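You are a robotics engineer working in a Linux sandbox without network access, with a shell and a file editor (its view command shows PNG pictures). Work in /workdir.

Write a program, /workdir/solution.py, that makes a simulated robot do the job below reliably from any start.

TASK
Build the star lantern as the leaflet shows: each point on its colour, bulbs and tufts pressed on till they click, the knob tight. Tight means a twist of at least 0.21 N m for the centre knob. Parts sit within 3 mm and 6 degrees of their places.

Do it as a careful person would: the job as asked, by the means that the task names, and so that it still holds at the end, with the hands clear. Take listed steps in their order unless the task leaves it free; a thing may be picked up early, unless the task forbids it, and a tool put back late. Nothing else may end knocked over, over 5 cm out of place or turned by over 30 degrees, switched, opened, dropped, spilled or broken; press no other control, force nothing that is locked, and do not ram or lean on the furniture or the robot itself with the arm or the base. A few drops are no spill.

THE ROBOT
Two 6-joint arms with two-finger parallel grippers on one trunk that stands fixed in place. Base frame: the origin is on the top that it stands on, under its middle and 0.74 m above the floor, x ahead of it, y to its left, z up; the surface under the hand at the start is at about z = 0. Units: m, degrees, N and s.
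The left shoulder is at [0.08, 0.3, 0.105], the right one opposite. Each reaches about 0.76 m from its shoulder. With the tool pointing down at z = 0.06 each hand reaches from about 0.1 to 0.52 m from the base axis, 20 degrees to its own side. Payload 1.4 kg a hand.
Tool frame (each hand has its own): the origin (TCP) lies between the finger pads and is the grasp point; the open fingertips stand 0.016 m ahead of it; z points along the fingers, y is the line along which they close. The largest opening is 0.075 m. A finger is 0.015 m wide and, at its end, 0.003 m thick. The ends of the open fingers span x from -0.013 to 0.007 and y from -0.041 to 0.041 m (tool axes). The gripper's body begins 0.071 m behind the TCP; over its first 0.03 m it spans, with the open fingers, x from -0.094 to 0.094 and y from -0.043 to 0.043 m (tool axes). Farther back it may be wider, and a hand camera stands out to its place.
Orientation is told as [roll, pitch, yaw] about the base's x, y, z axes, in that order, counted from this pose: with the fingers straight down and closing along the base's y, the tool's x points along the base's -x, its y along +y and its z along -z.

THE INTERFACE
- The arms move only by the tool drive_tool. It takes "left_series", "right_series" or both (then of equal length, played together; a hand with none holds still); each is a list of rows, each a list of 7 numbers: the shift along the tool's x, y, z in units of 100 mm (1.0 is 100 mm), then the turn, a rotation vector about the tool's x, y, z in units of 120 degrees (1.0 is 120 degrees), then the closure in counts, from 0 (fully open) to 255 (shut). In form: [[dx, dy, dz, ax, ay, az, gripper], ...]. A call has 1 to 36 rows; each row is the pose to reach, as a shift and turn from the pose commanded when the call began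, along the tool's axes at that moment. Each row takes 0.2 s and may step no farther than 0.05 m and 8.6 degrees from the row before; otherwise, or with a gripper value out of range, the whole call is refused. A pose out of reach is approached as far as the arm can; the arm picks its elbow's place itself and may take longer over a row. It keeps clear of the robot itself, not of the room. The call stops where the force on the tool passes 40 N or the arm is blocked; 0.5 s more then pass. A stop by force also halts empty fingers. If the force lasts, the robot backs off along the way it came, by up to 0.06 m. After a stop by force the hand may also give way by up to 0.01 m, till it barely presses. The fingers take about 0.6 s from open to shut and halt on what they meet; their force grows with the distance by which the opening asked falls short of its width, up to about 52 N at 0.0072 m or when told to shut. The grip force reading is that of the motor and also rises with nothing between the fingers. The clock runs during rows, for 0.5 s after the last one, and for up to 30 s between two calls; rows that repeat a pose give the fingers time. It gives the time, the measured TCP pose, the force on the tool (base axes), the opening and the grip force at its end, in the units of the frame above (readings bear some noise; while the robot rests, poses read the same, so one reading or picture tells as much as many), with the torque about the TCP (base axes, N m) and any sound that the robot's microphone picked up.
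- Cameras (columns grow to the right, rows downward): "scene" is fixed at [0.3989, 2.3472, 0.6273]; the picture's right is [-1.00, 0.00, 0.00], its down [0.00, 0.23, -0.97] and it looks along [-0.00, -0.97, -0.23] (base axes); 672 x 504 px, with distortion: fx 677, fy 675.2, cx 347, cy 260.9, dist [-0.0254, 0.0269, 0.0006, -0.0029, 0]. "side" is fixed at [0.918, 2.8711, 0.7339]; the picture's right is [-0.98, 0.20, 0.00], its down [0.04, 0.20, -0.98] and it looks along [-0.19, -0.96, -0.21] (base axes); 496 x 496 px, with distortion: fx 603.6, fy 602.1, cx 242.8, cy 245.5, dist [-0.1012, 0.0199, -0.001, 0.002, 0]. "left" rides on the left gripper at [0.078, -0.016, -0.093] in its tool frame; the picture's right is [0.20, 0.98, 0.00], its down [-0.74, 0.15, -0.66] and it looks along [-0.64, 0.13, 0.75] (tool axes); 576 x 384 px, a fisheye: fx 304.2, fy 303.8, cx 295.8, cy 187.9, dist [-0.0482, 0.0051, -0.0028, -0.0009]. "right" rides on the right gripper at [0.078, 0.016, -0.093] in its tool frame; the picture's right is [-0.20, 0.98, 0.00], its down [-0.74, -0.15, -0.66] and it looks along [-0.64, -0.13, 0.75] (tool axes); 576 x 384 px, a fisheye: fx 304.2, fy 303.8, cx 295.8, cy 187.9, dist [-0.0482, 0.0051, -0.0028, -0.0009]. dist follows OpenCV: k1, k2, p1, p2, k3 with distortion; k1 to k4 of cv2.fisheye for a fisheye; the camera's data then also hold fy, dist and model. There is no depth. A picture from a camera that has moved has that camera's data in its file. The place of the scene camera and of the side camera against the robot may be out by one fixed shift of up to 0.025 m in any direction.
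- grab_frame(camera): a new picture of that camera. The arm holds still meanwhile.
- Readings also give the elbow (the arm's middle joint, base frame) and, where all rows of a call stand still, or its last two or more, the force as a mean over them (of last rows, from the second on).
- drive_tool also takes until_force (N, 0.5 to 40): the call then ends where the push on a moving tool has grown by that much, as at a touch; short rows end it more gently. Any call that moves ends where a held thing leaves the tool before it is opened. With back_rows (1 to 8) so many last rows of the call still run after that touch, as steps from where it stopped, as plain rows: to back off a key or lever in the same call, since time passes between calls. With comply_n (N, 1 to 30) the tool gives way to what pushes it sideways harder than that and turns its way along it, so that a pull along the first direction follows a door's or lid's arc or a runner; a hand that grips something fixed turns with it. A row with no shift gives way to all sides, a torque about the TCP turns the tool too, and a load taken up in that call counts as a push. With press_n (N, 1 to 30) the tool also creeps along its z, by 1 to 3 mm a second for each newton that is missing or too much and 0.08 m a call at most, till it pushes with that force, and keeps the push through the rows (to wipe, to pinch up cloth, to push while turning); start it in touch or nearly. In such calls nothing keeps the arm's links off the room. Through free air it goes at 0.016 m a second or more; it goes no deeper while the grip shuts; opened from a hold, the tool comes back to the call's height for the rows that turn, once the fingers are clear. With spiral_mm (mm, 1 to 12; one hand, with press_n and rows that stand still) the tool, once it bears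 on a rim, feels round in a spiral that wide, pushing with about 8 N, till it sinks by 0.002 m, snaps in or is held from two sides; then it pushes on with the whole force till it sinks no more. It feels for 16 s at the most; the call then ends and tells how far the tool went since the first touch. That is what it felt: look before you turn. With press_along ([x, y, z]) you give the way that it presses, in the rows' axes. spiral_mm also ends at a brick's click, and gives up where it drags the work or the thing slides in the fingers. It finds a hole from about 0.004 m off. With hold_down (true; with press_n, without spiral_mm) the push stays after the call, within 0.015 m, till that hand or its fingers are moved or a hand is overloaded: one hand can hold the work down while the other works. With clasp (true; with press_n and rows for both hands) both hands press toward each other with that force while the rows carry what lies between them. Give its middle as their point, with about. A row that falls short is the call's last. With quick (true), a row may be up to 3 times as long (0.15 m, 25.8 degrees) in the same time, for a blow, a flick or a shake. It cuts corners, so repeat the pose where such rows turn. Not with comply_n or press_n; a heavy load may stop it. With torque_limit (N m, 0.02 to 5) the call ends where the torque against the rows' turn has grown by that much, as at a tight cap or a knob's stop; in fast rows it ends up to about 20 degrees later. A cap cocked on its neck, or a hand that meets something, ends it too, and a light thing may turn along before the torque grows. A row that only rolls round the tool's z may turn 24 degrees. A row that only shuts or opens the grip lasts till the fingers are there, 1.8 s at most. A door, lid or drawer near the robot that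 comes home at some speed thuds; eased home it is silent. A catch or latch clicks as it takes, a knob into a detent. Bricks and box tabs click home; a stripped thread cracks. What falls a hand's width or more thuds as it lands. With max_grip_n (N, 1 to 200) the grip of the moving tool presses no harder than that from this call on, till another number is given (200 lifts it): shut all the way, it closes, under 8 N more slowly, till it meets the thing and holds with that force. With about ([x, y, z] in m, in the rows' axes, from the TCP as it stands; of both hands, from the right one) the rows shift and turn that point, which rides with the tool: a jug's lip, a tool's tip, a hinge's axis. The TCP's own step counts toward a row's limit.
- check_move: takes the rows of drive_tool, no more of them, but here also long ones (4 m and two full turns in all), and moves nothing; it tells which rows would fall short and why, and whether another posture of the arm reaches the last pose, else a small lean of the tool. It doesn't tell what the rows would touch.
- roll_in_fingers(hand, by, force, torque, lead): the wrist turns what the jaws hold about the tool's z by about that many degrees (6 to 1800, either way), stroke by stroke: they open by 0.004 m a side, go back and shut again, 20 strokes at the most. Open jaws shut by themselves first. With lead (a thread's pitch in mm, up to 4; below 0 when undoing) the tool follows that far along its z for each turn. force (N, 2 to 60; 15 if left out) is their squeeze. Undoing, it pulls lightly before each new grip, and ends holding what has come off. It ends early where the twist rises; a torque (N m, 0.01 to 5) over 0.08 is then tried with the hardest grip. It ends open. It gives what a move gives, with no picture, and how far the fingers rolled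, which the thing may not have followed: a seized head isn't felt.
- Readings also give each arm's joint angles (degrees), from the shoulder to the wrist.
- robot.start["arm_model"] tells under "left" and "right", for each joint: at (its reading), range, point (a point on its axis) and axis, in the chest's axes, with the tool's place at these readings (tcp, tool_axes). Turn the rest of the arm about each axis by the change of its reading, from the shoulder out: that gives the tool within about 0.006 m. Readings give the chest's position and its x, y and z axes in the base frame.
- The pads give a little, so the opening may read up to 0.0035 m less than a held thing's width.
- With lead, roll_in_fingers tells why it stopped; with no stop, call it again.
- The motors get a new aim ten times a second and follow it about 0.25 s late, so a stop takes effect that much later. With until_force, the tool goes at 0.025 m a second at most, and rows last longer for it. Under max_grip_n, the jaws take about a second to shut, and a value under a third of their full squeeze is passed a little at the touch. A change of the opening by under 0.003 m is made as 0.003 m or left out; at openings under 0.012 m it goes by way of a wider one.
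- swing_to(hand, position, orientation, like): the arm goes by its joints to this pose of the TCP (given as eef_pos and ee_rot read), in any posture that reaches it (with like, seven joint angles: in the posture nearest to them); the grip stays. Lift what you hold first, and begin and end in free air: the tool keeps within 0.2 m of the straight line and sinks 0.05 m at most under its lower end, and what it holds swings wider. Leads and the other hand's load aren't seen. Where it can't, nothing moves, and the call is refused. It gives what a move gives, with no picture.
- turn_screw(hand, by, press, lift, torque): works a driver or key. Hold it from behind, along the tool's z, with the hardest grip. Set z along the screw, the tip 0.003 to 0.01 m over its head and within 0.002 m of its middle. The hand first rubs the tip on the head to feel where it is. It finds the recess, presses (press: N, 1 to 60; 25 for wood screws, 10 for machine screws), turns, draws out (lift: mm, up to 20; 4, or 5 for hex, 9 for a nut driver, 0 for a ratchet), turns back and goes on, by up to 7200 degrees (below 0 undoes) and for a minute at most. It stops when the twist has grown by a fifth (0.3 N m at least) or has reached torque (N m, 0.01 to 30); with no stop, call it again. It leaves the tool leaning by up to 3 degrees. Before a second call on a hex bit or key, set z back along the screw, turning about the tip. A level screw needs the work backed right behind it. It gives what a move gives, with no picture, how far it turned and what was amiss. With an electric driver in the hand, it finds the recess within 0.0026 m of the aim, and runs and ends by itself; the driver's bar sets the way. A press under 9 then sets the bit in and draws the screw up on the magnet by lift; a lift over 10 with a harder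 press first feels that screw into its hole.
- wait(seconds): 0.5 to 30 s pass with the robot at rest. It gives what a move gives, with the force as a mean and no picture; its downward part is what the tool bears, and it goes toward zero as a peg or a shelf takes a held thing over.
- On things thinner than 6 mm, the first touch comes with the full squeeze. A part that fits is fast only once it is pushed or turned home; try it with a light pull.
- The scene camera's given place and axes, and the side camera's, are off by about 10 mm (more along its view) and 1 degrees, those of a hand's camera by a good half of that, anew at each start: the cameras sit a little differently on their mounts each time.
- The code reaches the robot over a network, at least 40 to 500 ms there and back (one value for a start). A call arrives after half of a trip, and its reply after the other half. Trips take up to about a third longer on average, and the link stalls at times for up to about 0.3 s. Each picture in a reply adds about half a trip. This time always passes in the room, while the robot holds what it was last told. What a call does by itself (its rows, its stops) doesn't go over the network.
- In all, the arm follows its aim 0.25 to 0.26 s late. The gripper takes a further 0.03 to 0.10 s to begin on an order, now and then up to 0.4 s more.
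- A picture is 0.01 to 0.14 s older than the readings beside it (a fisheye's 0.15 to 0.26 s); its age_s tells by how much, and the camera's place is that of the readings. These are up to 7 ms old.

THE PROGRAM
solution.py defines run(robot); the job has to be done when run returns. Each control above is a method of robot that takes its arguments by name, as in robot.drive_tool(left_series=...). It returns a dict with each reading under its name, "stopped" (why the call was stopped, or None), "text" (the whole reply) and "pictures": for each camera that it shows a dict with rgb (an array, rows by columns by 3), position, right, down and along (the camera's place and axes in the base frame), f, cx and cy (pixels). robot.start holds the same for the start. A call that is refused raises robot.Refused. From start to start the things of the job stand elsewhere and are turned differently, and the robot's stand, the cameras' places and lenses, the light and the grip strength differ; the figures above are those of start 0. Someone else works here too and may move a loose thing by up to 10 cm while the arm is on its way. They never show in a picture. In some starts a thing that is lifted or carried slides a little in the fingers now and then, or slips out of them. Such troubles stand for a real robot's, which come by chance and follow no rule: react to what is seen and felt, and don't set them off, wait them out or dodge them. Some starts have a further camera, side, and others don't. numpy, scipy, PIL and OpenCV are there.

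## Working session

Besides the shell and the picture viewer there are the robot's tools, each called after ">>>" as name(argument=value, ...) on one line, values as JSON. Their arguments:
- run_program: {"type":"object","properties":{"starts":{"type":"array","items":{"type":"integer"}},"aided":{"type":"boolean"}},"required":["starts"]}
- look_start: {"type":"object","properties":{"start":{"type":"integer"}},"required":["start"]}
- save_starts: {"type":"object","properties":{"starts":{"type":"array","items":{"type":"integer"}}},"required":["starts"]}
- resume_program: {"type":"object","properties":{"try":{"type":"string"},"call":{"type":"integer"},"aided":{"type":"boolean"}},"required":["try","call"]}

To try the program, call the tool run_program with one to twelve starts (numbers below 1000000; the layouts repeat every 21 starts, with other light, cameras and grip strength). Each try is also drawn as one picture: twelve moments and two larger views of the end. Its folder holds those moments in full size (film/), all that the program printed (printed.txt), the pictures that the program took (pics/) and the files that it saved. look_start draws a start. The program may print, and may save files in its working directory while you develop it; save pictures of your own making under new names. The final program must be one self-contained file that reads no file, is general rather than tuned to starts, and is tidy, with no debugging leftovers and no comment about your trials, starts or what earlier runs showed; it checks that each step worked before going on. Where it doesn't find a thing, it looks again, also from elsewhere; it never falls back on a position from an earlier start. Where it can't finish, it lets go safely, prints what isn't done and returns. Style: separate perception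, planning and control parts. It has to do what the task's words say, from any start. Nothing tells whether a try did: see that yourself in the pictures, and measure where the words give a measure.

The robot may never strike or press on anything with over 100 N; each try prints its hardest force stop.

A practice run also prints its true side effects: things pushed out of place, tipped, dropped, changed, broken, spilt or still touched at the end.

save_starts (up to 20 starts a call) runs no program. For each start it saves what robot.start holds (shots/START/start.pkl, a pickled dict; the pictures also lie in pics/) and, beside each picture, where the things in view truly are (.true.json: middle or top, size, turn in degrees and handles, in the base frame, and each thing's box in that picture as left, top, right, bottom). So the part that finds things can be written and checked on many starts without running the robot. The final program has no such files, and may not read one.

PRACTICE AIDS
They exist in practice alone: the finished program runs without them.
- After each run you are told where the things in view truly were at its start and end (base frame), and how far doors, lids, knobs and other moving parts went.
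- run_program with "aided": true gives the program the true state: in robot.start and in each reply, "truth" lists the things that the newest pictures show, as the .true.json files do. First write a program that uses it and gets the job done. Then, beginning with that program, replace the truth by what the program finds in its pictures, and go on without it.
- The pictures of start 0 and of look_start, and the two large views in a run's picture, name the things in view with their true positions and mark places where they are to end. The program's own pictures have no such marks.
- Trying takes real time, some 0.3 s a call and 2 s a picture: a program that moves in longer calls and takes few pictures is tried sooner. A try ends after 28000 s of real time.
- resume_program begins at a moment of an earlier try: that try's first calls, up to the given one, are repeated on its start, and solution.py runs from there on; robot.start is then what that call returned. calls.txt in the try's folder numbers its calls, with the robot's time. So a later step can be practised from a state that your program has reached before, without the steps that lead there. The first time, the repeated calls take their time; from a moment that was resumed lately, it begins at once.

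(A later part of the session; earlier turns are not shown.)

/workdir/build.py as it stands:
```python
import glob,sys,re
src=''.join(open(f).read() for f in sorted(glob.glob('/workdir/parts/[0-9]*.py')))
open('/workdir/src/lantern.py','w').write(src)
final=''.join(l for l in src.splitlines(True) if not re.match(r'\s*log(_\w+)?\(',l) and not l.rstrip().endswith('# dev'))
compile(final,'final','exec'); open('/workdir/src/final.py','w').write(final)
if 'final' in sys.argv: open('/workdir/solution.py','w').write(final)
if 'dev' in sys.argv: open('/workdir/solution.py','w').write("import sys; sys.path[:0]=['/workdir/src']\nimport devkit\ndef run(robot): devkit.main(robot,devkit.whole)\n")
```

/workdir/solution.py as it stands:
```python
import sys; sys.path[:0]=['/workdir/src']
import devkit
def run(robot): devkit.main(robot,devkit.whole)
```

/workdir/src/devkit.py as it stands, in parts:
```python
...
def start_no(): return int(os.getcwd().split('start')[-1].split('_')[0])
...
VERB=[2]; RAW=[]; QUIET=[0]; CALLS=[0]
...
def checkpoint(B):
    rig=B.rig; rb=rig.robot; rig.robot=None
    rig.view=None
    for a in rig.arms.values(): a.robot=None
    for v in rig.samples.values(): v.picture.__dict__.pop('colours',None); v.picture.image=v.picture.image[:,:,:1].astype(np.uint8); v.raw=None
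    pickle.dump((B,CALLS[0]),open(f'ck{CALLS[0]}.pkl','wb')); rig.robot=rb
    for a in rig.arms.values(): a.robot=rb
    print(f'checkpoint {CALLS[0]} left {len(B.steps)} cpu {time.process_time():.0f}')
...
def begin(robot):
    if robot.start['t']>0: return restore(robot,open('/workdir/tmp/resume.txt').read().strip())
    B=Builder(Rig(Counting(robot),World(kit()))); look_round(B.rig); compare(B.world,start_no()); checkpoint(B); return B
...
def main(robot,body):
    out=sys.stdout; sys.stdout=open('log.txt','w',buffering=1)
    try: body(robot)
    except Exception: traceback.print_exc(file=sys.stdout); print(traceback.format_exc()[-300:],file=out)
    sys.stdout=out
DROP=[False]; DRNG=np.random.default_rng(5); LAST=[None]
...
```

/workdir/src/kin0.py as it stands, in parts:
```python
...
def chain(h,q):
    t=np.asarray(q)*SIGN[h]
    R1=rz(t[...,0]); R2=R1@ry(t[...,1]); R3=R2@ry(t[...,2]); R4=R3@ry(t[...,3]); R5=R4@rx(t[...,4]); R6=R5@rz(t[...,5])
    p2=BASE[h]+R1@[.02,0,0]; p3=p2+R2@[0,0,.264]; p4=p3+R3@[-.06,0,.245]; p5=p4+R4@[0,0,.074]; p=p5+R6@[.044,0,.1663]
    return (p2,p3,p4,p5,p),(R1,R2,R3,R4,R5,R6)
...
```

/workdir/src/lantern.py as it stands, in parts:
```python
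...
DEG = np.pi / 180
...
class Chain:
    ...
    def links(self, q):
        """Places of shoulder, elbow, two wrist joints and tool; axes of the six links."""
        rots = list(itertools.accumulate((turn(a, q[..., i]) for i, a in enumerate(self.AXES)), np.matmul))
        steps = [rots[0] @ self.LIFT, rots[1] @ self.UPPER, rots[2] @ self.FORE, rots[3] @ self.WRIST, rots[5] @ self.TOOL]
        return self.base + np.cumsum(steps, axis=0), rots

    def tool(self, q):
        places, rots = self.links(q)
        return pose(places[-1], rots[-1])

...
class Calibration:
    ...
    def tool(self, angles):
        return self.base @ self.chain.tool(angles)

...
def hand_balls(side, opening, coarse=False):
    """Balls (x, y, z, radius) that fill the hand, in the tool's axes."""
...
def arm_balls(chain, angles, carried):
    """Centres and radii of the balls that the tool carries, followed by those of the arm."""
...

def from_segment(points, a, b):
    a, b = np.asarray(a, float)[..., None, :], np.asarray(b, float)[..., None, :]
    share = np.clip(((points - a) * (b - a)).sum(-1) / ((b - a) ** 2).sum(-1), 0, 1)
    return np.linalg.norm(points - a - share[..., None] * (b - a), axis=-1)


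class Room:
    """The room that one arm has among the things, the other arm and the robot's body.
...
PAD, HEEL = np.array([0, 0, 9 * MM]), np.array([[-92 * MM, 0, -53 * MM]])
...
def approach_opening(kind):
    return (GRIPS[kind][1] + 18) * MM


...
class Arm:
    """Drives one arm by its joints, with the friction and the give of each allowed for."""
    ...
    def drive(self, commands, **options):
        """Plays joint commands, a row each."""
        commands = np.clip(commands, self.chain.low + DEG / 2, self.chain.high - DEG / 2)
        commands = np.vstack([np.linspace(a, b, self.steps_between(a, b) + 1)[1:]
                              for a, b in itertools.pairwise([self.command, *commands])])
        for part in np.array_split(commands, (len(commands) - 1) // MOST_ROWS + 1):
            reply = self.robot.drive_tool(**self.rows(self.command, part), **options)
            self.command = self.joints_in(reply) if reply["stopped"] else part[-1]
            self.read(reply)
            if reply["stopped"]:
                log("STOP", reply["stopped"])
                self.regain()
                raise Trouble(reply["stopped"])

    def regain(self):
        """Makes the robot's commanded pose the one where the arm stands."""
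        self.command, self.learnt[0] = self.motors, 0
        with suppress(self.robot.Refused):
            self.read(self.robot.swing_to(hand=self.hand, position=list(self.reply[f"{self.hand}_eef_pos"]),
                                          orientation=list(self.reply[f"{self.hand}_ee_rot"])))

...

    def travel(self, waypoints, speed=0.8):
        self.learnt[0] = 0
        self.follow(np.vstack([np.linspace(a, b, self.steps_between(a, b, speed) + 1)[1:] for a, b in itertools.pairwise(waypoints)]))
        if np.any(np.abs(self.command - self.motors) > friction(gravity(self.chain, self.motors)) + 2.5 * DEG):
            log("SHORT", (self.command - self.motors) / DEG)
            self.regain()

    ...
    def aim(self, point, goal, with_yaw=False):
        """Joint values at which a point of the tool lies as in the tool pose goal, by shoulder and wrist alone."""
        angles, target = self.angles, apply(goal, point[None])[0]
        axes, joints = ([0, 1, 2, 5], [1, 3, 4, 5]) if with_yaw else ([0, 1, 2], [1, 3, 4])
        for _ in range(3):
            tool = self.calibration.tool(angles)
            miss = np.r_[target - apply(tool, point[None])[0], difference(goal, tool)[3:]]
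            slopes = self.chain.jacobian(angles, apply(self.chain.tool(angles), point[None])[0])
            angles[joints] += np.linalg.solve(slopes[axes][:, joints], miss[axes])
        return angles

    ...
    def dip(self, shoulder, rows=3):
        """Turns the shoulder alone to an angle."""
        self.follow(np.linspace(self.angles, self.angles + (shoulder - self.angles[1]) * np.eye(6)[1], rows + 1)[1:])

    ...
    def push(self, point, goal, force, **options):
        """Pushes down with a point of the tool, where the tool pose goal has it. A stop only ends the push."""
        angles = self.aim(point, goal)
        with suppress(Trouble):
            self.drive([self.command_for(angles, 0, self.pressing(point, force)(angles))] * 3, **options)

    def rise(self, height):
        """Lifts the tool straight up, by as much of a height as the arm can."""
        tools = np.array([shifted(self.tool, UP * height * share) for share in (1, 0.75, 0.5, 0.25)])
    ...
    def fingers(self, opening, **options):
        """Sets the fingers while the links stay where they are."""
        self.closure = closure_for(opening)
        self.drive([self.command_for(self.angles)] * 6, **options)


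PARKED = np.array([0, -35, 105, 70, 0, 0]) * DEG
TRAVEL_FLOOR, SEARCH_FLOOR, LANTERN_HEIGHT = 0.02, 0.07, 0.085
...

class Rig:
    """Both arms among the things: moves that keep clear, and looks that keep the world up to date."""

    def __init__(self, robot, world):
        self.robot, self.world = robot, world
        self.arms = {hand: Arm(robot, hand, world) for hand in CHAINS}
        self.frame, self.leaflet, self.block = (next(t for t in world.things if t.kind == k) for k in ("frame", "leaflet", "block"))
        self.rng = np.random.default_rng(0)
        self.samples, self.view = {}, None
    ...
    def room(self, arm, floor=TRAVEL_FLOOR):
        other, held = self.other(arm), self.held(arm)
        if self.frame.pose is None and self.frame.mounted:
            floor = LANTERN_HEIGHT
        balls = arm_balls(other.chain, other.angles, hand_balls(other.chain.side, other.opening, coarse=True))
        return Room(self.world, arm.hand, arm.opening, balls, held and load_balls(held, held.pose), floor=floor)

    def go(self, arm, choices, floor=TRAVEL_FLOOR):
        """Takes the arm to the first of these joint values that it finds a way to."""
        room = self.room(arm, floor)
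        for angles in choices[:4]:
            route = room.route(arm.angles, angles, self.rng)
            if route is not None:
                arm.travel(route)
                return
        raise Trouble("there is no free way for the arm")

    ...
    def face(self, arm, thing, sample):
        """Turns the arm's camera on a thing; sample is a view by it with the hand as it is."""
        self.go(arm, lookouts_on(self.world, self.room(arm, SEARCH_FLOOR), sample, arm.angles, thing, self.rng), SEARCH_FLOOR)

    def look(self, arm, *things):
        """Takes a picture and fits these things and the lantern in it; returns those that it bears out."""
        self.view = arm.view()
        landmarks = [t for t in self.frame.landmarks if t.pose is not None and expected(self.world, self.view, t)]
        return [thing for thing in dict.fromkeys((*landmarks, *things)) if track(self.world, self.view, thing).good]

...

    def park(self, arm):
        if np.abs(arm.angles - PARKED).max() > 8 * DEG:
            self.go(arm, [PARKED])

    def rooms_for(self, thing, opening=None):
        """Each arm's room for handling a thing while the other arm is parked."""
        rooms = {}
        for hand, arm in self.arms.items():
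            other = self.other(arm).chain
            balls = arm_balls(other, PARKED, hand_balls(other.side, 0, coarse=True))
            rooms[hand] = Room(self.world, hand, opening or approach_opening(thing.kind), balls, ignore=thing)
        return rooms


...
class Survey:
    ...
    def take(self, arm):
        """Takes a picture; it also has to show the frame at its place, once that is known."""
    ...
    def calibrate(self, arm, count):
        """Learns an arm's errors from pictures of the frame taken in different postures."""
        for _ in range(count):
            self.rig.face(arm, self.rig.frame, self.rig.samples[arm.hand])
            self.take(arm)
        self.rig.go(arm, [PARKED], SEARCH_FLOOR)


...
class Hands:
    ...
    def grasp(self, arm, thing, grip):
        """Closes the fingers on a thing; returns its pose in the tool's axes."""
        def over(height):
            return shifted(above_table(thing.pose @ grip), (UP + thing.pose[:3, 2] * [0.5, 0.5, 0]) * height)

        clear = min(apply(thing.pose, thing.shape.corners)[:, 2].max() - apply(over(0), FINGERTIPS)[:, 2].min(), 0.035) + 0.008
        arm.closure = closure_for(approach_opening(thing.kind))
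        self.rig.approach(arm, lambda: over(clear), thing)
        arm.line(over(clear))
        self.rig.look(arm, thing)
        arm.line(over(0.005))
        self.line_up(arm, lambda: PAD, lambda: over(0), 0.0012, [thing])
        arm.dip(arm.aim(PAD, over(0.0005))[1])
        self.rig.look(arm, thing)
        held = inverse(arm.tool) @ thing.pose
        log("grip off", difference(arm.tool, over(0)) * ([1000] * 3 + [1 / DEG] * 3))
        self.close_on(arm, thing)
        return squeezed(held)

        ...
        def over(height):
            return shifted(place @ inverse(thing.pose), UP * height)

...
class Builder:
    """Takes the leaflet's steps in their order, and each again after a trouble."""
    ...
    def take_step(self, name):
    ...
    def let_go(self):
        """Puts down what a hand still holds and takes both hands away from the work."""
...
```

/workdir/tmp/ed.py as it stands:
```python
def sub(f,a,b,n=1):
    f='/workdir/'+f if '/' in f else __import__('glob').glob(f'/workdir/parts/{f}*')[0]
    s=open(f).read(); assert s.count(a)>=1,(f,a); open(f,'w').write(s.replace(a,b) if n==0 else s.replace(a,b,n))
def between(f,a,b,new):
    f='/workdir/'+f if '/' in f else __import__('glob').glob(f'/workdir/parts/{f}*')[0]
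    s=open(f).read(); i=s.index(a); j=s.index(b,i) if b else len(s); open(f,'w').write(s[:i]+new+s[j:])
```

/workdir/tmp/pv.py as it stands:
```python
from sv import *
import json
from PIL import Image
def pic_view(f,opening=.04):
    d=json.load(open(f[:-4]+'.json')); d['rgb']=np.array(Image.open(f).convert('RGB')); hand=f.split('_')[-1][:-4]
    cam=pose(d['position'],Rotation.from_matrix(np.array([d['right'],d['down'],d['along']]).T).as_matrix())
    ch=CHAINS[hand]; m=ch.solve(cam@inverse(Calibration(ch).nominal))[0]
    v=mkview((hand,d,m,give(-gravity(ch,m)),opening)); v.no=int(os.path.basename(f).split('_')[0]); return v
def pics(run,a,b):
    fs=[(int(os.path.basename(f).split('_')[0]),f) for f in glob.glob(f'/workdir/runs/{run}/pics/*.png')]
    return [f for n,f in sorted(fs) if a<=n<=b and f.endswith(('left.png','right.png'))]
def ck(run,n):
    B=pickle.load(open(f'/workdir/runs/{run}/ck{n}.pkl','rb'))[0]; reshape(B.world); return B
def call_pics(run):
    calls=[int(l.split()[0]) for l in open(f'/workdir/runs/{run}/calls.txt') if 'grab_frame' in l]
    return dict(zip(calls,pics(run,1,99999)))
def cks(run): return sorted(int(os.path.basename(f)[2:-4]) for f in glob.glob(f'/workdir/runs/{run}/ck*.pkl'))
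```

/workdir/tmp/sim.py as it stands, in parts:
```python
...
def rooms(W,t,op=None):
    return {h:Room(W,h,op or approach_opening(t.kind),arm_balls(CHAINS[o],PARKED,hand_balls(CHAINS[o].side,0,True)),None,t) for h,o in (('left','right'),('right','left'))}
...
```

```bash
cd /workdir/tmp && python - <<'EOF'
from ed import *
sub('50','''def from_segment(points''','''def whole_arm(chain, angles, opening):
    """Centres and radii of balls that roughly fill an arm from its foot to its fingers."""
    centres, radii = arm_balls(chain, angles, hand_balls(chain.side, opening, coarse=True))
    shoulder, elbow = chain.links(angles)[0][:2]
    upper = np.vstack([np.linspace(chain.base * [1, 1, 0], shoulder, 3), np.linspace(shoulder, elbow, 6)[1:-1]])
    return np.vstack([centres, upper]), np.r_[radii, np.full(len(upper), 0.038)]


def from_segment(points''')
sub('65','''        balls = arm_balls(other.chain, other.angles, hand_balls(other.chain.side, other.opening, coarse=True))
''','''        balls = whole_arm(other.chain, other.angles, other.opening)
''')
sub('65','''        rooms = {}
        for hand, arm in self.arms.items():
            other = self.other(arm).chain
            balls = arm_balls(other, PARKED, hand_balls(other.side, 0, coarse=True))
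            rooms[hand] = Room(self.world, hand, opening or approach_opening(thing.kind), balls, ignore=thing)
        return rooms''','''        opening = opening or approach_opening(thing.kind)
        return {hand: Room(self.world, hand, opening, whole_arm(self.other(arm).chain, PARKED, 0), ignore=thing)
                for hand, arm in self.arms.items()}''')
sub('65','''        """Takes the arm to the first of these joint values that it finds a way to."""
        room = self.room(arm, floor)
        for angles in choices[:4]:
            route = room.route(arm.angles, angles, self.rng)
            if route is not None:
                arm.travel(route)
                return
''','''        """Takes the arm to the first of these joint values that it gets to."""
        room = self.room(arm, floor)
        for angles in choices[:4]:
            route = room.route(arm.angles, angles, self.rng)
            if route is not None and arm.travel(route):
                return
''')
sub('60','''    def travel(self, waypoints, speed=0.8):
''','''    def travel(self, waypoints, speed=0.8):
        """Goes by way of these joint values; returns whether the robot has let the arm get about as far as the last."""
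''')
sub('60','''            self.regain()

    def line''','''            self.regain()
        return np.abs(self.angles - waypoints[-1]).max() < 12 * DEG

    def line''')
sub('67','''            self.rig.face(arm, self.rig.frame, self.rig.samples[arm.hand])
            self.take(arm)
        self.rig.go(arm, [PARKED], SEARCH_FLOOR)''','''            with suppress(Trouble):
                self.rig.face(arm, self.rig.frame, self.rig.samples[arm.hand])
            self.take(arm)
        with suppress(Trouble):
            self.rig.park(arm, SEARCH_FLOOR)''')
sub('65','''    def park(self, arm):
        if np.abs(arm.angles - PARKED).max() > 8 * DEG:
            self.go(arm, [PARKED])
''','''    def park(self, arm, floor=TRAVEL_FLOOR):
        if not parked(arm):
            self.go(arm, [PARKED] * 3, floor)
''')
sub('65','''class Rig:''','''def parked(arm):
    return np.abs(arm.angles - PARKED).max() < 12 * DEG


class Rig:''')
sub('70','if np.abs(arm.angles - PARKED).max() > 8 * DEG:','if not parked(arm):')
sub('68','''        arm.dip(arm.aim(PAD, over(0.0005))[1])
        self.rig.look(arm, thing)
''','''        for _ in range(3):
            arm.dip(arm.aim(PAD, over(0.0005))[1])
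            if arm.tool[2, 3] < over(0.003)[2, 3]:
                break
        self.rig.look(arm, thing)
''')
EOF
cd .. && python build.py dev; cat tmp/sim.py | head -50
```

```text
import sys; sys.path[:0]=['/workdir/src']
from devkit import *
def rooms(W,t,op=None):
    return {h:Room(W,h,op or approach_opening(t.kind),arm_balls(CHAINS[o],PARKED,hand_balls(CHAINS[o].side,0,True)),None,t) for h,o in (('left','right'),('right','left'))}
def world(s):
    W=true_world(s); fr=[t for t in W.things if t.kind=='frame'][0]; W.things[-2].pose=fr.pose@pose([.2,0,0])
    for t in W.things: t.home=None if t.pose is None else t.pose[:3,3]
    return W,fr
def simulate(W,fr,steps=STEPS):
    out=[]; free={n:list(v) for n,v in SEATS.items()}; last={}
    for name in steps:
        if name=='tightening':
            st=plan_stroke(rooms(W,t),t); out.append('T XXX' if st is None else f'T {st.hand[0]}{st.pitch/DEG:.0f}/{st.sweep/DEG:.0f}'); continue
        txt=name[:3]
        c=[t for t in W.things if t.name==name and t not in fr.mounted]
        if not c:
            if name not in last: last[name]=pose([.2,.05*(name=='knob')+.1*(name=='bulb'),0])
            t=Thing(name,globals()[name+'_shape']()); t.pose=last[name]; t.home=t.pose[:3,3]; t.slot=slice(60,66); W.things.append(t)
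        else: t=c[0]
        last[name]=t.pose
        free[name].sort(key=lambda s:reach_to((fr.pose@s)[:3,3])); seat=free[name].pop(0); goal=fr.pose@seat
        for _ in range(8):
            goal=fr.pose@seat
            sh=plan_frame_shift(W,fr,BEST_REACH if min(grip_costs(r,t.kind,goal).min() for r in rooms(W,t).values())>AWKWARD_SEAT else FAIR_REACH)
            if sh is not None:
                h=[fr,*(p for p in fr.mounted if p.kind in('rosette','knob'))][-1]; pl=plan_slide(rooms(W,h),h.kind,h.pose,sh)
                if pl: W.put(fr,shifted(fr.pose,sh),np.zeros(6))
                txt+=f' SLIDE{(sh[:2]*100).round().astype(int).tolist()}{"" if pl else "XXX"}->{reach_to(fr.pose[:3,3]):.2f}'
                if pl: continue
            tr=plan_transfer(W,rooms(W,t),t,goal)
            if t.kind=='point' and (tr is None or tr.cost>AWKWARD_CARRY):
                pl=plan_draw(nearer_places(W,rooms(W,t),t),rooms(W,t,.002),t)
                if pl: t.pose=shifted(t.pose,pl[3]); txt+=f' DRAW{pl[0][0]}{(pl[3][:2]*100).round().tolist()}'; continue
            if tr is None: txt+=' XXX'; break
            txt+=f' {tr.hand[0]}{tr.pitch/DEG:.0f}/{tr.cost:.0f}'
            if tr.staging is None: break
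            t.pose=tr.staging
        W.attach(t,fr,seat); out.append(txt)
    return '|'.join(out).replace('bul ','').replace('tuf ','')
if __name__=='__main__':
  for s in sys.argv[1:] or map(str,range(21)):
    t0=time.time(); W,fr=world(int(s.split(':')[0]))
    if ':' in s: fr.pose=shifted(fr.pose,np.r_[eval(s.split(':')[1]),0])
    print(s,simulate(W,fr),f'{time.time()-t0:.0f}s')
```

```bash
cd /workdir/tmp && sed -i 's/arm_balls(CHAINS\[o\],PARKED,hand_balls(CHAINS\[o\].side,0,True))/whole_arm(CHAINS[o],PARKED,0)/' sim.py && (python sim.py 0 1 2 3 4 5 6 7 8 9 10 > s1.txt & python sim.py 11 12 13 14 15 16 17 18 19 20 > s2.txt; wait; cat s1.txt s2.txt | sed 's/point//g' | cut -c1-330)
```

```text
0 l10/2|l10/2|l10/2|l15/2|l20/2|yel l20/1|red l35/2|whi l25/1|blu l25/1|gre l55/8 l15/1|ros l45/3|kno l15/3|T l20/150|l15/1|l10/1|l15/1|l25/1|l30/3 16s
1 r15/2|r20/2|l25/2|r30/2|r35/2|yel r20/1|red SLIDE[-4, -2]->0.47 DRAWr[-9.0, -5.0] r55/8 r20/0|whi r30/3|blu l65/10 l35/2|gre r65/10 r20/1|ros r15/1|kno r20/2|T r30/135|r15/1|r10/1|l15/1|r20/1|l45/6 31s
2 l10/2|l10/2|l15/2|l20/2|l30/3|yel l20/1|red l40/2|whi l25/1|blu l25/1|gre l60/9 l20/1|ros l50/4|kno l20/1|T l20/150|l15/1|l10/1|l15/1|l20/1|SLIDE[-5, 1]->0.38 l20/1 23s
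3 l10/2|l15/2|l15/2|l20/2|l25/4|yel l20/1|red l40/3|whi l20/1|blu l25/1|gre l65/10 l20/2|ros l50/4|kno XXX|T l20/150|l10/1|l10/1|l15/1|l20/1|SLIDE[-5, 1]->0.38 l20/1 45s
4 l5/2|l10/2|r35/3|l15/2|l20/3|yel l20/1|red l40/3|whi l25/1|blu l20/1|gre l60/8 l15/1|ros l35/1|kno l20/2|T l20/150|l15/1|l10/1|l20/1|l20/1|SLIDE[-6, 2]->0.38 l20/1 19s
5 l10/2|l15/2|l15/2|l10/2|l10/2|yel l20/1|red l15/0|whi l35/2|blu l10/1|gre l25/4 l10/1|ros l35/2|kno l15/1|T l10/195|l10/1|l15/1|l15/1|l15/1|l15/1 23s
6 l15/1|l15/1|l10/2|l20/2|l25/3|yel l30/2|red l40/3|whi l20/1|blu l20/1|gre l60/9 l15/1|ros l40/2|kno l15/2|T l20/150|l15/1|l15/1|l15/1|l20/1|l30/3 16s
7 l10/2|l10/2|l15/2|l15/2|l20/2|yel l20/1|red l35/2|whi l25/1|blu l30/2|gre l60/8 l20/1|ros l40/2|kno l15/1|T l10/180|l15/1|l10/1|l15/1|l20/1|l30/3 17s
8 l10/2|l15/2|l15/2|l15/2|l20/3|yel l20/1|red l35/2|whi l30/1|blu l25/1|gre l55/9 l25/2|ros l50/4|kno l15/1|T l10/195|l15/1|l10/1|l15/1|l15/1|l25/1 22s
9 l25/2|l25/2|r35/2|l35/3|r40/3|yel r25/1|red DRAWl[-8.0, 10.0] l55/8 r30/1|whi r10/5 r40/2|blu DRAWl[-8.0, 3.0] l50/8 l40/3|gre DRAWr[-5.0, -2.0] DRAWr[-2.0, -2.0] r60/10 l30/1|ros l35/2|kno r35/4|T r50/120|r15/1|SLIDE[-7, -1]->0.49 l15/1|l15/1|r20/2|l40/4 69s
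10 l15/2|l15/2|l15/1|l15/1|l15/1|yel l15/1|red l15/0|whi l20/0|blu l15/1|gre l20/4 l10/1|ros l25/1|kno l15/1|T l10/195|SLIDE[1, 11]->0.29 l10/1|l15/1|l10/1|l10/1|l15/1 16s
11 r40/3|l10/3|l15/2|l20/2|l25/2|yel l25/1|red l40/3|whi l25/1|blu l15/0|gre l55/8 l15/1|ros l35/1|kno l20/2|T l20/135|l15/1|l10/1|l20/1|l25/1|SLIDE[-6, 3]->0.38 l20/1 17s
12 l10/2|l10/2|l15/2|l20/2|l25/3|yel l20/1|red l40/2|whi l35/2|blu l15/1|gre l55/8 l15/1|ros l25/1|kno l20/2|T l25/150|l15/1|l10/1|l15/1|l25/2|SLIDE[-6, 1]->0.38 l20/2 16s
13 l15/2|l10/2|l15/2|l15/2|l20/3|yel l25/2|red l35/2|whi l20/0|blu l25/1|gre l55/8 l15/1|ros l45/2|kno XXX|T l10/195|l15/1|l10/1|l10/1|l15/1|l20/1 21s
14 l10/1|l10/1|l10/1|l10/1|l10/1|yel l15/1|red l15/0|whi l15/0|blu l15/1|gre l25/5 l10/1|ros l30/1|kno l15/1|T l10/195|SLIDE[2, 10]->0.30 l15/1|l15/1|l10/1|l10/1|l15/1 23s
15 l10/2|l15/2|l15/2|l20/2|l20/2|yel l20/1|red l40/3|whi l40/2|blu l30/2|gre l55/8 l20/2|ros l20/1|kno XXX|T l20/150|l15/1|l10/1|l20/1|l20/1|SLIDE[-5, 3]->0.38 l20/1 23s
16 l20/2|r30/2|l15/2|l25/3|r40/3|yel r20/0|red DRAWr[-9.0, -6.0] r55/8 r25/1|whi l45/3|blu DRAWl[-8.0, 3.0] l60/7|gre r65/9 l25/1|ros r25/3|kno r25/3|T r30/120|r15/1|SLIDE[-7, -1]->0.44 r15/1|l15/1|r15/1|l30/3 37s
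17 l10/2|l10/2|l10/2|l10/2|l15/2|yel l25/1|red l35/2|whi l25/1|blu l20/1|gre l55/8 l15/1|ros l35/2|kno l25/2|T l5/195|l15/1|l10/1|l15/1|l15/1|l25/2 18s
18 l10/2|l10/2|l15/2|l20/2|l20/3|yel l20/1|red l35/2|whi l25/1|blu l15/0|gre l50/7 l15/1|ros l50/4|kno l20/1|T l20/150|l15/1|l10/1|l15/1|l20/1|SLIDE[-5, 1]->0.38 l20/1 24s
19 r30/2|r25/2|r20/2|r30/3|r30/3|yel r20/0|red DRAWr[-8.0, -6.0] r60/9 r25/1|whi l15/4 r35/1|blu l55/9 l40/2|gre r60/9 l25/1|ros r25/2|kno r25/3|T r30/120|r30/1|r15/1|SLIDE[-8, -2]->0.42 l15/1|r15/1|r30/3 44s
20 l10/1|l10/1|l10/1|l15/1|l20/1|yel l20/1|red l35/2|whi l25/1|blu l20/1|gre l45/7 l15/1|ros r0/4 l15/0|kno l20/1|T l15/165|l15/1|l10/1|l15/1|l20/1|r30/8 l30/3 39s
```

```bash
cd /workdir && cat src/exp_drop.py; cat tmp/lg.sh
```

```text
from devkit import *
import devkit
NAMES={0:['bulb','tuft','knob','bulb','white point','tuft'],1:['tuft','bulb','rosette','knob','yellow point','bulb']}
def body(robot):
    Arm.rows=devkit._r; Arm.drive=devkit._d
    VERB[0]=1; B=begin(robot); rig=B.rig; W=B.world; DRNG.bit_generator.advance(start_no())
    if robot.start['t']==0: B.steps=[n for n in NAMES[start_no()%2]]
    lantern.TRIES=14
    dl=B.deliver; left=[0]
    def deliver():
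        if left[0]: left[0]=0; DROP[0]=True
        dl(); DROP[0]=False
    while B.steps:
        B.deliver=deliver; left[0]=1; name=B.steps[0]; print('#### drop',name,CALLS[0])
        try: B.take_step(name); print('#### OK',name)
        except Trouble as e:
            print('#### FAILED',name,e); B.let_go()
        B.steps.pop(0); del B.deliver; checkpoint(B)
#!/bin/bash
grep -v "fit #.*good1\|trim" /workdir/runs/$1/log.txt | cut -c1-150 | awk '/^ *miss/{printf "%s ",$2; next}{print}'
```

```bash
cd /workdir && cat > src/exp_drop.py <<'EOF'
from devkit import *
import devkit
NAMES={0:['bulb','tuft','bulb','tuft'],1:['tuft','bulb','tuft','knob']}
def body(robot):
    Arm.rows=devkit._r; Arm.drive=devkit._d
    VERB[0]=1; B=begin(robot); rig=B.rig; W=B.world; DRNG.bit_generator.advance(start_no())
    if robot.start['t']==0: B.steps=[n for n in NAMES[start_no()%2]]
    lantern.TRIES=14
    left=[0]; only=[None]
    def deliver():
        if left[0]: left[0]=0; DROP[0]=True; only[0]=B.part
        Builder.deliver(B); DROP[0]=False
    def choose(name):
        if only[0] is not None and only[0].pose is not None: B.loose=lambda name:[only[0]]
        try: return Builder.choose(B,name)
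        finally: B.__dict__.pop('loose',None)
    while B.steps:
        B.deliver=deliver; B.choose=choose; left[0]=1; only[0]=None; name=B.steps[0]; print('#### drop',name,CALLS[0])
        try: B.take_step(name); print('#### OK',name,only[0] in B.frame.mounted)
        except Trouble as e:
            print('#### FAILED',name,e); B.let_go()
        B.steps.pop(0); del B.deliver,B.choose; checkpoint(B)
EOF
cat > solution.py <<'EOF'
import sys; sys.path[:0]=['/workdir/src']
import devkit, exp_drop
def run(robot): devkit.main(robot,exp_drop.body)
EOF
```

```text
(no output)
```

>>> run_program(starts=[71,78], aided=true)

```text
start 71: the program ran to its end; ended at 1676 s after 748 calls; force stops 1, the hardest at 41 N; side effects: none; picture: runs/040_start71/film.png
truly, at the start (base frame, m): star frame middle [0.442, 0.188, 0.039], turned -129.0 degrees; red star point middle [0.619, 0.359, 0.032], turned 48.0 degrees; yellow star point middle [0.375, -0.062, 0.032], turned -48.0 degrees; green star point middle [0.735, 0.283, 0.032], turned 38.0 degrees; blue star point middle [0.561, 0.456, 0.032], turned 49.0 degrees; white star point middle [0.349, -0.181, 0.032], turned -50.0 degrees; centre rosette middle [0.171, -0.242, 0.009], turned -115.0 degrees; lantern bulb middle [0.214, 0.123, 0.022], turned -135.0 degrees; tinsel tuft middle [0.27, 0.077, 0.014], turned -106.0 degrees; tinsel tuft middle [0.283, -0.01, 0.014], turned -127.0 degrees; tinsel tuft middle [0.222, -0.035, 0.014], turned -114.0 degrees; tinsel tuft middle [0.269, -0.084, 0.014], turned -169.0 degrees; tinsel tuft middle [0.172, -0.078, 0.014], turned -125.0 degrees; bulb block middle [0.155, 0.063, 0.008], turned -135.0 degrees; lantern leaflet middle [0.66,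 -0.055, 0.133], turned -136.0 degrees
truly, at the end (base frame, m): star frame middle [0.436, 0.19, 0.039], turned -129.0 degrees; red star point middle [0.619, 0.359, 0.032], turned 48.0 degrees; yellow star point middle [0.38, -0.064, 0.032], turned -49.0 degrees; green star point middle [0.735, 0.283, 0.032], turned 38.0 degrees; blue star point middle [0.561, 0.456, 0.032], turned 49.0 degrees; white star point middle [0.349, -0.181, 0.032], turned -50.0 degrees; centre rosette middle [0.171, -0.242, 0.009], turned -115.0 degrees; lantern bulb middle [0.214, 0.123, 0.022], turned -135.0 degrees; lantern bulb middle [0.24, 0.07, 0.016], turned 174.0 degrees; tinsel tuft middle [0.318, 0.12, 0.025], turned -103.0 degrees; tinsel tuft middle [0.466, 0.063, 0.025], turned -111.0 degrees; tinsel tuft middle [0.344, -0.028, 0.061], turned -106.0 degrees; tinsel tuft middle [0.204, -0.09, 0.014], turned -166.0 degrees; tinsel tuft middle [0.173, -0.082, 0.014], turned -128.0 degrees; centre knob middle [0.431, 0.194, 0.088], turned -74.0 degrees; bulb block middle [0.155, 0.063, 0.008], turned -135.0 degrees

start 78: the program ran to its end; ended at 3098 s after 1203 calls; force stops 1, the hardest at 40 N; side effects: none; picture: runs/040_start78/film.png
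truly, at the start (base frame, m): star frame middle [0.481, 0.167, 0.039], turned -138.0 degrees; red star point middle [0.634, 0.386, 0.032], turned 45.0 degrees; yellow star point middle [0.353, -0.049, 0.032], turned -45.0 degrees; green star point middle [0.731, 0.309, 0.032], turned 24.0 degrees; blue star point middle [0.569, 0.481, 0.032], turned 30.0 degrees; white star point middle [0.358, -0.207, 0.032], turned -55.0 degrees; centre rosette middle [0.215, -0.124, 0.009], turned -122.0 degrees; lantern bulb middle [0.205, 0.061, 0.022], turned -141.0 degrees; lantern bulb middle [0.14, 0.008, 0.022], turned -141.0 degrees; lantern bulb middle [0.108, -0.019, 0.022], turned -141.0 degrees; tinsel tuft middle [0.311, 0.071, 0.014], turned -124.0 degrees; tinsel tuft middle [0.256, 0.031, 0.014], turned -139.0 degrees; tinsel tuft middle [0.204, -0.016, 0.014], turned -135.0 degrees; tinsel tuft middle [0.167, -0.058, 0.014], turned -135.0 degrees; tinsel tuft middle [0.064, -0.063, 0.014], turned -114.0 degrees; centre knob middle [0.087, -0.123, 0.011], turned -141.0 degrees
truly, at the end (base frame, m): star frame middle [0.48, 0.182, 0.039], turned -19.0 degrees; red star point middle [0.637, 0.4, 0.032], turned 47.0 degrees; yellow star point middle [0.301, -0.045, 0.032], turned -44.0 degrees; green star point middle [0.763, 0.331, 0.032], turned 21.0 degrees; blue star point middle [0.569, 0.481, 0.032], turned 30.0 degrees; white star point middle [0.358, -0.207, 0.032], turned -55.0 degrees; centre rosette middle [0.215, -0.124, 0.009], turned -122.0 degrees; lantern bulb middle [0.425, 0.216, 0.03], turned -78.0 degrees; lantern bulb middle [0.205, 0.061, 0.022], turned -141.0 degrees; lantern bulb middle [0.14, 0.008, 0.022], turned -141.0 degrees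; lantern bulb middle [0.108, -0.019, 0.022], turned -141.0 degrees; tinsel tuft middle [0.311, 0.071, 0.014], turned -124.0 degrees; tinsel tuft middle [0.256, 0.031, 0.014], turned -139.0 degrees; tinsel tuft middle [0.343, 0.178, 0.025], turned -90.0 degrees; tinsel tuft middle [0.327, 0.043, 0.013], turned -30.0 degrees; tinsel tuft middle [0.064, -0.063, 0.014], turned -114.0 degrees
```

```bash
cd /workdir; grep "^ *\(####\|==\|!!\|TRUTH\|DROP\|find\|set down\|STOP\|SURVEY\|Trace\|opening\|held\|grip off\|dipped\|heard\)" runs/040_start71/log.txt | sed -n '/####/,$p' | cut -c1-160
```

```text
#### drop tuft 46
  == tuft left cost 0.70 pitch 10 [0.26 0.08]  @47
  grip off [-0.13 -0.03  0.96  0.48  0.27 -0.2 ] 
  opening 0.0260 30.20 
  held [-0.32 -0.01  0.95 -0.03 -0.45 -0.17] 
   DROP at row 0 of 9 [0.31 0.16 0.09]
  !! TROUBLE dropped on purpose @62
   find tuft 4 views [] False [-0.21 -0.23 -0.24] 12s
   find tuft 8 views [] False [-0.16 -0.18 -0.21] 18s
   find tuft 12 views [array([259.,  77.,  -0.,   0.])] True [0.12 0.12 0.11] 7s
   find tuft 4 views [array([261.,  78.,  -0.,   0.])] True [0.09 0.07 0.07] 12s
  == tuft left cost 0.80 pitch 20 [0.26 0.08]  @116
  grip off [0.69 0.05 0.26 0.63 0.21 0.12] 
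  opening 0.0260 29.50 
  held [ 0.13  0.05  0.1   0.03 -0.45  0.09] 
  dipped tuft [ 0.23  0.36  8.11  0.31  0.65 -0.  ]
    heard: snap @140
#### OK tuft True
#### drop bulb 145
  == bulb left cost 1.60 pitch 15 [0.15 0.06]  @145
  grip off [ 0.21  0.07  0.62  0.59 -0.01 -0.36] 
  opening 0.0169 29.20 
  held [-0.19  0.04  0.64 -0.09 -0.58 -0.34] 
   DROP at row 7 of 14 [0.44 0.1  0.11]
  !! TROUBLE dropped on purpose @160
   TRUTH lantern bulb [0.359, 0.069, 0.016] -103.0 tilt 157 [-0.003, 0.035]
   find bulb 4 views [array([348.,  64.,  -2.,  18.])] True [0.14 0.13 0.09] 12s
   find bulb 4 views [array([347.,  63.,  -3.,  19.])] True [ 0.09 -0.1  -0.14] 24s
  == bulb left cost 1.70 pitch 25 [0.35 0.06]  @178
  grip off [ 0.39  0.    1.29 -0.78  1.63 -0.57] 
  opening 0.0172 29.10 
   TRUTH lantern bulb [0.359, 0.069, 0.076] -102.0 tilt 157 [0.056, 0.095]
  held [-0.1   0.02  1.5  -0.1  -1.88 -0.07] 
   TRUTH lantern bulb [0.373, 0.195, 0.09] -155.0 tilt 174 [0.073, 0.108]
   TRUTH lantern bulb [0.373, 0.195, 0.051] -156.0 tilt 173 [0.033, 0.068]
  dipped bulb [-0.3   0.56  8.38  0.39  1.04 -0.  ]
  !! TROUBLE the bulb does not click @212
  dipped bulb [-0.48 -0.55  8.32  0.12  0.69 -0.  ]
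  !! TROUBLE the bulb does not click @243
  dipped bulb [ 0.1  -0.08  9.34 -0.3   0.51 -0.  ]
  STOP stopped in row 3 (left hand): the force on the tool passed its limit at 41 N (the readings are from after the stop); the commanded pose is now the measur
  !! TROUBLE the bulb does not click @265
   TRUTH lantern bulb [0.242, 0.024, 0.087] 162.0 tilt 175 [0.069, 0.104]
  set down [-0.96  3.51 -3.79  1.57  0.85  0.11] 
   TRUTH lantern bulb [0.241, 0.028, 0.016] 161.0 tilt 180 [0.0, 0.032]
   find bulb 4 views [array([236.,  43.,   9.,  90.])] True [0.13 0.12 0.12] 4s
   find bulb 4 views [array([234.,  30.,  -1.,   0.])] True [0.09 0.09 0.03] 13s
  == bulb left cost 0.90 pitch 5 [0.23 0.03]  @293
  grip off [-0.21 -0.08  1.95  0.39  0.37  1.04] 
  opening 0.0170 29.30 
   TRUTH lantern bulb [0.24, 0.029, 0.075] 161.0 tilt 179 [0.059, 0.092]
  held [ 0.11 -0.05  2.08  0.07 -0.59  1.12] 
  dipped bulb [0.14 0.17 8.12 0.57 0.78 0.  ]
  dipped bulb [-0.01 -0.19  8.61  0.44 -0.81 -0.  ]
  !! TROUBLE the bulb does not click @346
  dipped bulb [-0.5  -0.1   8.06  0.22  0.93  0.  ]
  !! TROUBLE the bulb does not click @367
  dipped bulb [-1.67  0.9   7.36  0.31  0.19  0.  ]
  dipped bulb [ 0.81 -0.19  9.14 -0.36  0.77  0.  ]
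  !! TROUBLE the bulb does not click @403
   TRUTH lantern bulb [0.242, 0.07, 0.091] 175.0 tilt 178 [0.075, 0.108]
  set down [-1.46  3.27 -3.34  1.43  0.91  0.38] 
   TRUTH lantern bulb [0.24, 0.074, 0.016] 176.0 tilt 180 [0.0, 0.032]
   find bulb 4 views [array([232.,  75.,  -0.,   0.])] True [0.13 0.08 0.07] 8s
   find bulb 4 views [array([233.,  75.,  -4.,   1.])] True [ 0.1   0.06 -0.11] 11s
  == bulb left cost 1.60 pitch -5 [0.23 0.08]  @430
  grip off [-0.72 -0.19  0.07  0.39  0.36  0.72] 
  opening 0.0170 29.30 
   TRUTH lantern bulb [0.239, 0.074, 0.077] 176.0 tilt 180 [0.061, 0.093]
  held [-0.51  0.03  0.02 -0.07 -0.5   0.72] 
  dipped bulb [-0.21 -0.58  7.26 -0.66  0.96 -0.  ]
  !! TROUBLE the bulb does not click @464
#### FAILED bulb the bulb fails again and again
  set down [-0.81 -0.46 -2.51  0.76  0.76  0.16] 
#### drop tuft 476
  == tuft left cost 0.70 pitch 15 [ 0.26 -0.08]  @476
   TRUTH tinsel tuft [0.204, -0.09, 0.014] -166.0 tilt 0 [0.0, 0.029]
  !! TROUBLE the tuft is not where it was @482
   find tuft 4 views [array([197., -88.,   0.,   0.])] True [0.16 0.16 0.16] 6s
   find tuft 4 views [array([196., -89.,   0.,   0.])] True [0.09 0.09 0.08] 13s
  == tuft left cost 0.80 pitch 15 [ 0.21 -0.03]  @501
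  grip off [ 0.35 -0.18  0.59  0.04  0.07 -0.05] 
  opening 0.0259 28.50 
  held [ 0.02  0.    0.39 -0.01  0.11 -0.13] 
   DROP at row 4 of 10 [0.45 0.03 0.09]
  !! TROUBLE dropped on purpose @516
   find tuft 4 views [] False [-0.13 -0.21 -0.65] 10s
   find tuft 8 views [] False [-0.05 -0.09 -0.14] 23s
   find tuft 12 views [] False [-0.01 -0.03 -0.04] 12s
   find tuft 20 views [] False [-0.12 -0.14 -0.55] 18s
   find tuft 24 views [array([ 163., -238.,    5.,    0.])] True [ 0.16 -0.05 -0.08] 25s
   find tuft 4 views [] False [-0.72 -0.72 -0.75] 5s
  !! TROUBLE the tuft is not to be seen @599
  == tuft left cost 1.00 pitch 25 [ 0.28 -0.01]  @605
  grip off [ 1.08 -1.89  2.97 -0.35 -0.58 -0.33] 
  opening 0.0257 29.30 
  held [ 3.33  0.02  1.67 -0.14  0.6  -0.33] 
  dipped tuft [-0.02 -0.52  9.63 -0.49  0.4   0.  ]
    heard: snap @631
#### OK tuft False
#### drop knob 636
  == knob left cost 3.40 pitch 10 [ 0.06 -0.08]  @636
  grip off [-0.49 -0.02  1.36  0.45 -0.05 -0.  ] 
  opening 0.0289 49.80 
  held [-0.3   0.1   1.33  0.02  0.18  0.  ] 
   DROP at row 4 of 16 [ 0.29 -0.01  0.11]
  !! TROUBLE dropped on purpose @651
   find knob 4 views [array([317., 118.,  21., 180.])] True [ 0.04 -0.09 -0.11] 5s
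   find knob 4 views [] False [-0.01 -0.04 -0.04] 7s
   find knob 12 views [] False [-0.05 -0.06 -0.09] 11s
   find knob 12 views [array([187., -55.,   0.,   0.])] True [0.11 0.11 0.1 ] 16s
   find knob 4 views [array([188., -56.,   0.,   0.])] True [0.17 0.15 0.15] 4s
  == knob left cost 3.40 pitch 20 [ 0.19 -0.06]  @711
   TRUTH centre knob [0.195, -0.056, 0.011] -141.0 tilt 0 [0.0, 0.021]
  grip off [ 0.   -0.99  1.38  0.    0.17  0.06] 
  opening 0.0283 50.50 
  held [1.51 0.08 0.94 0.03 0.34 0.04] 
  dipped knob [ 0.55 -0.03  6.05 -0.13  0.77  0.  ]
#### OK knob True
```

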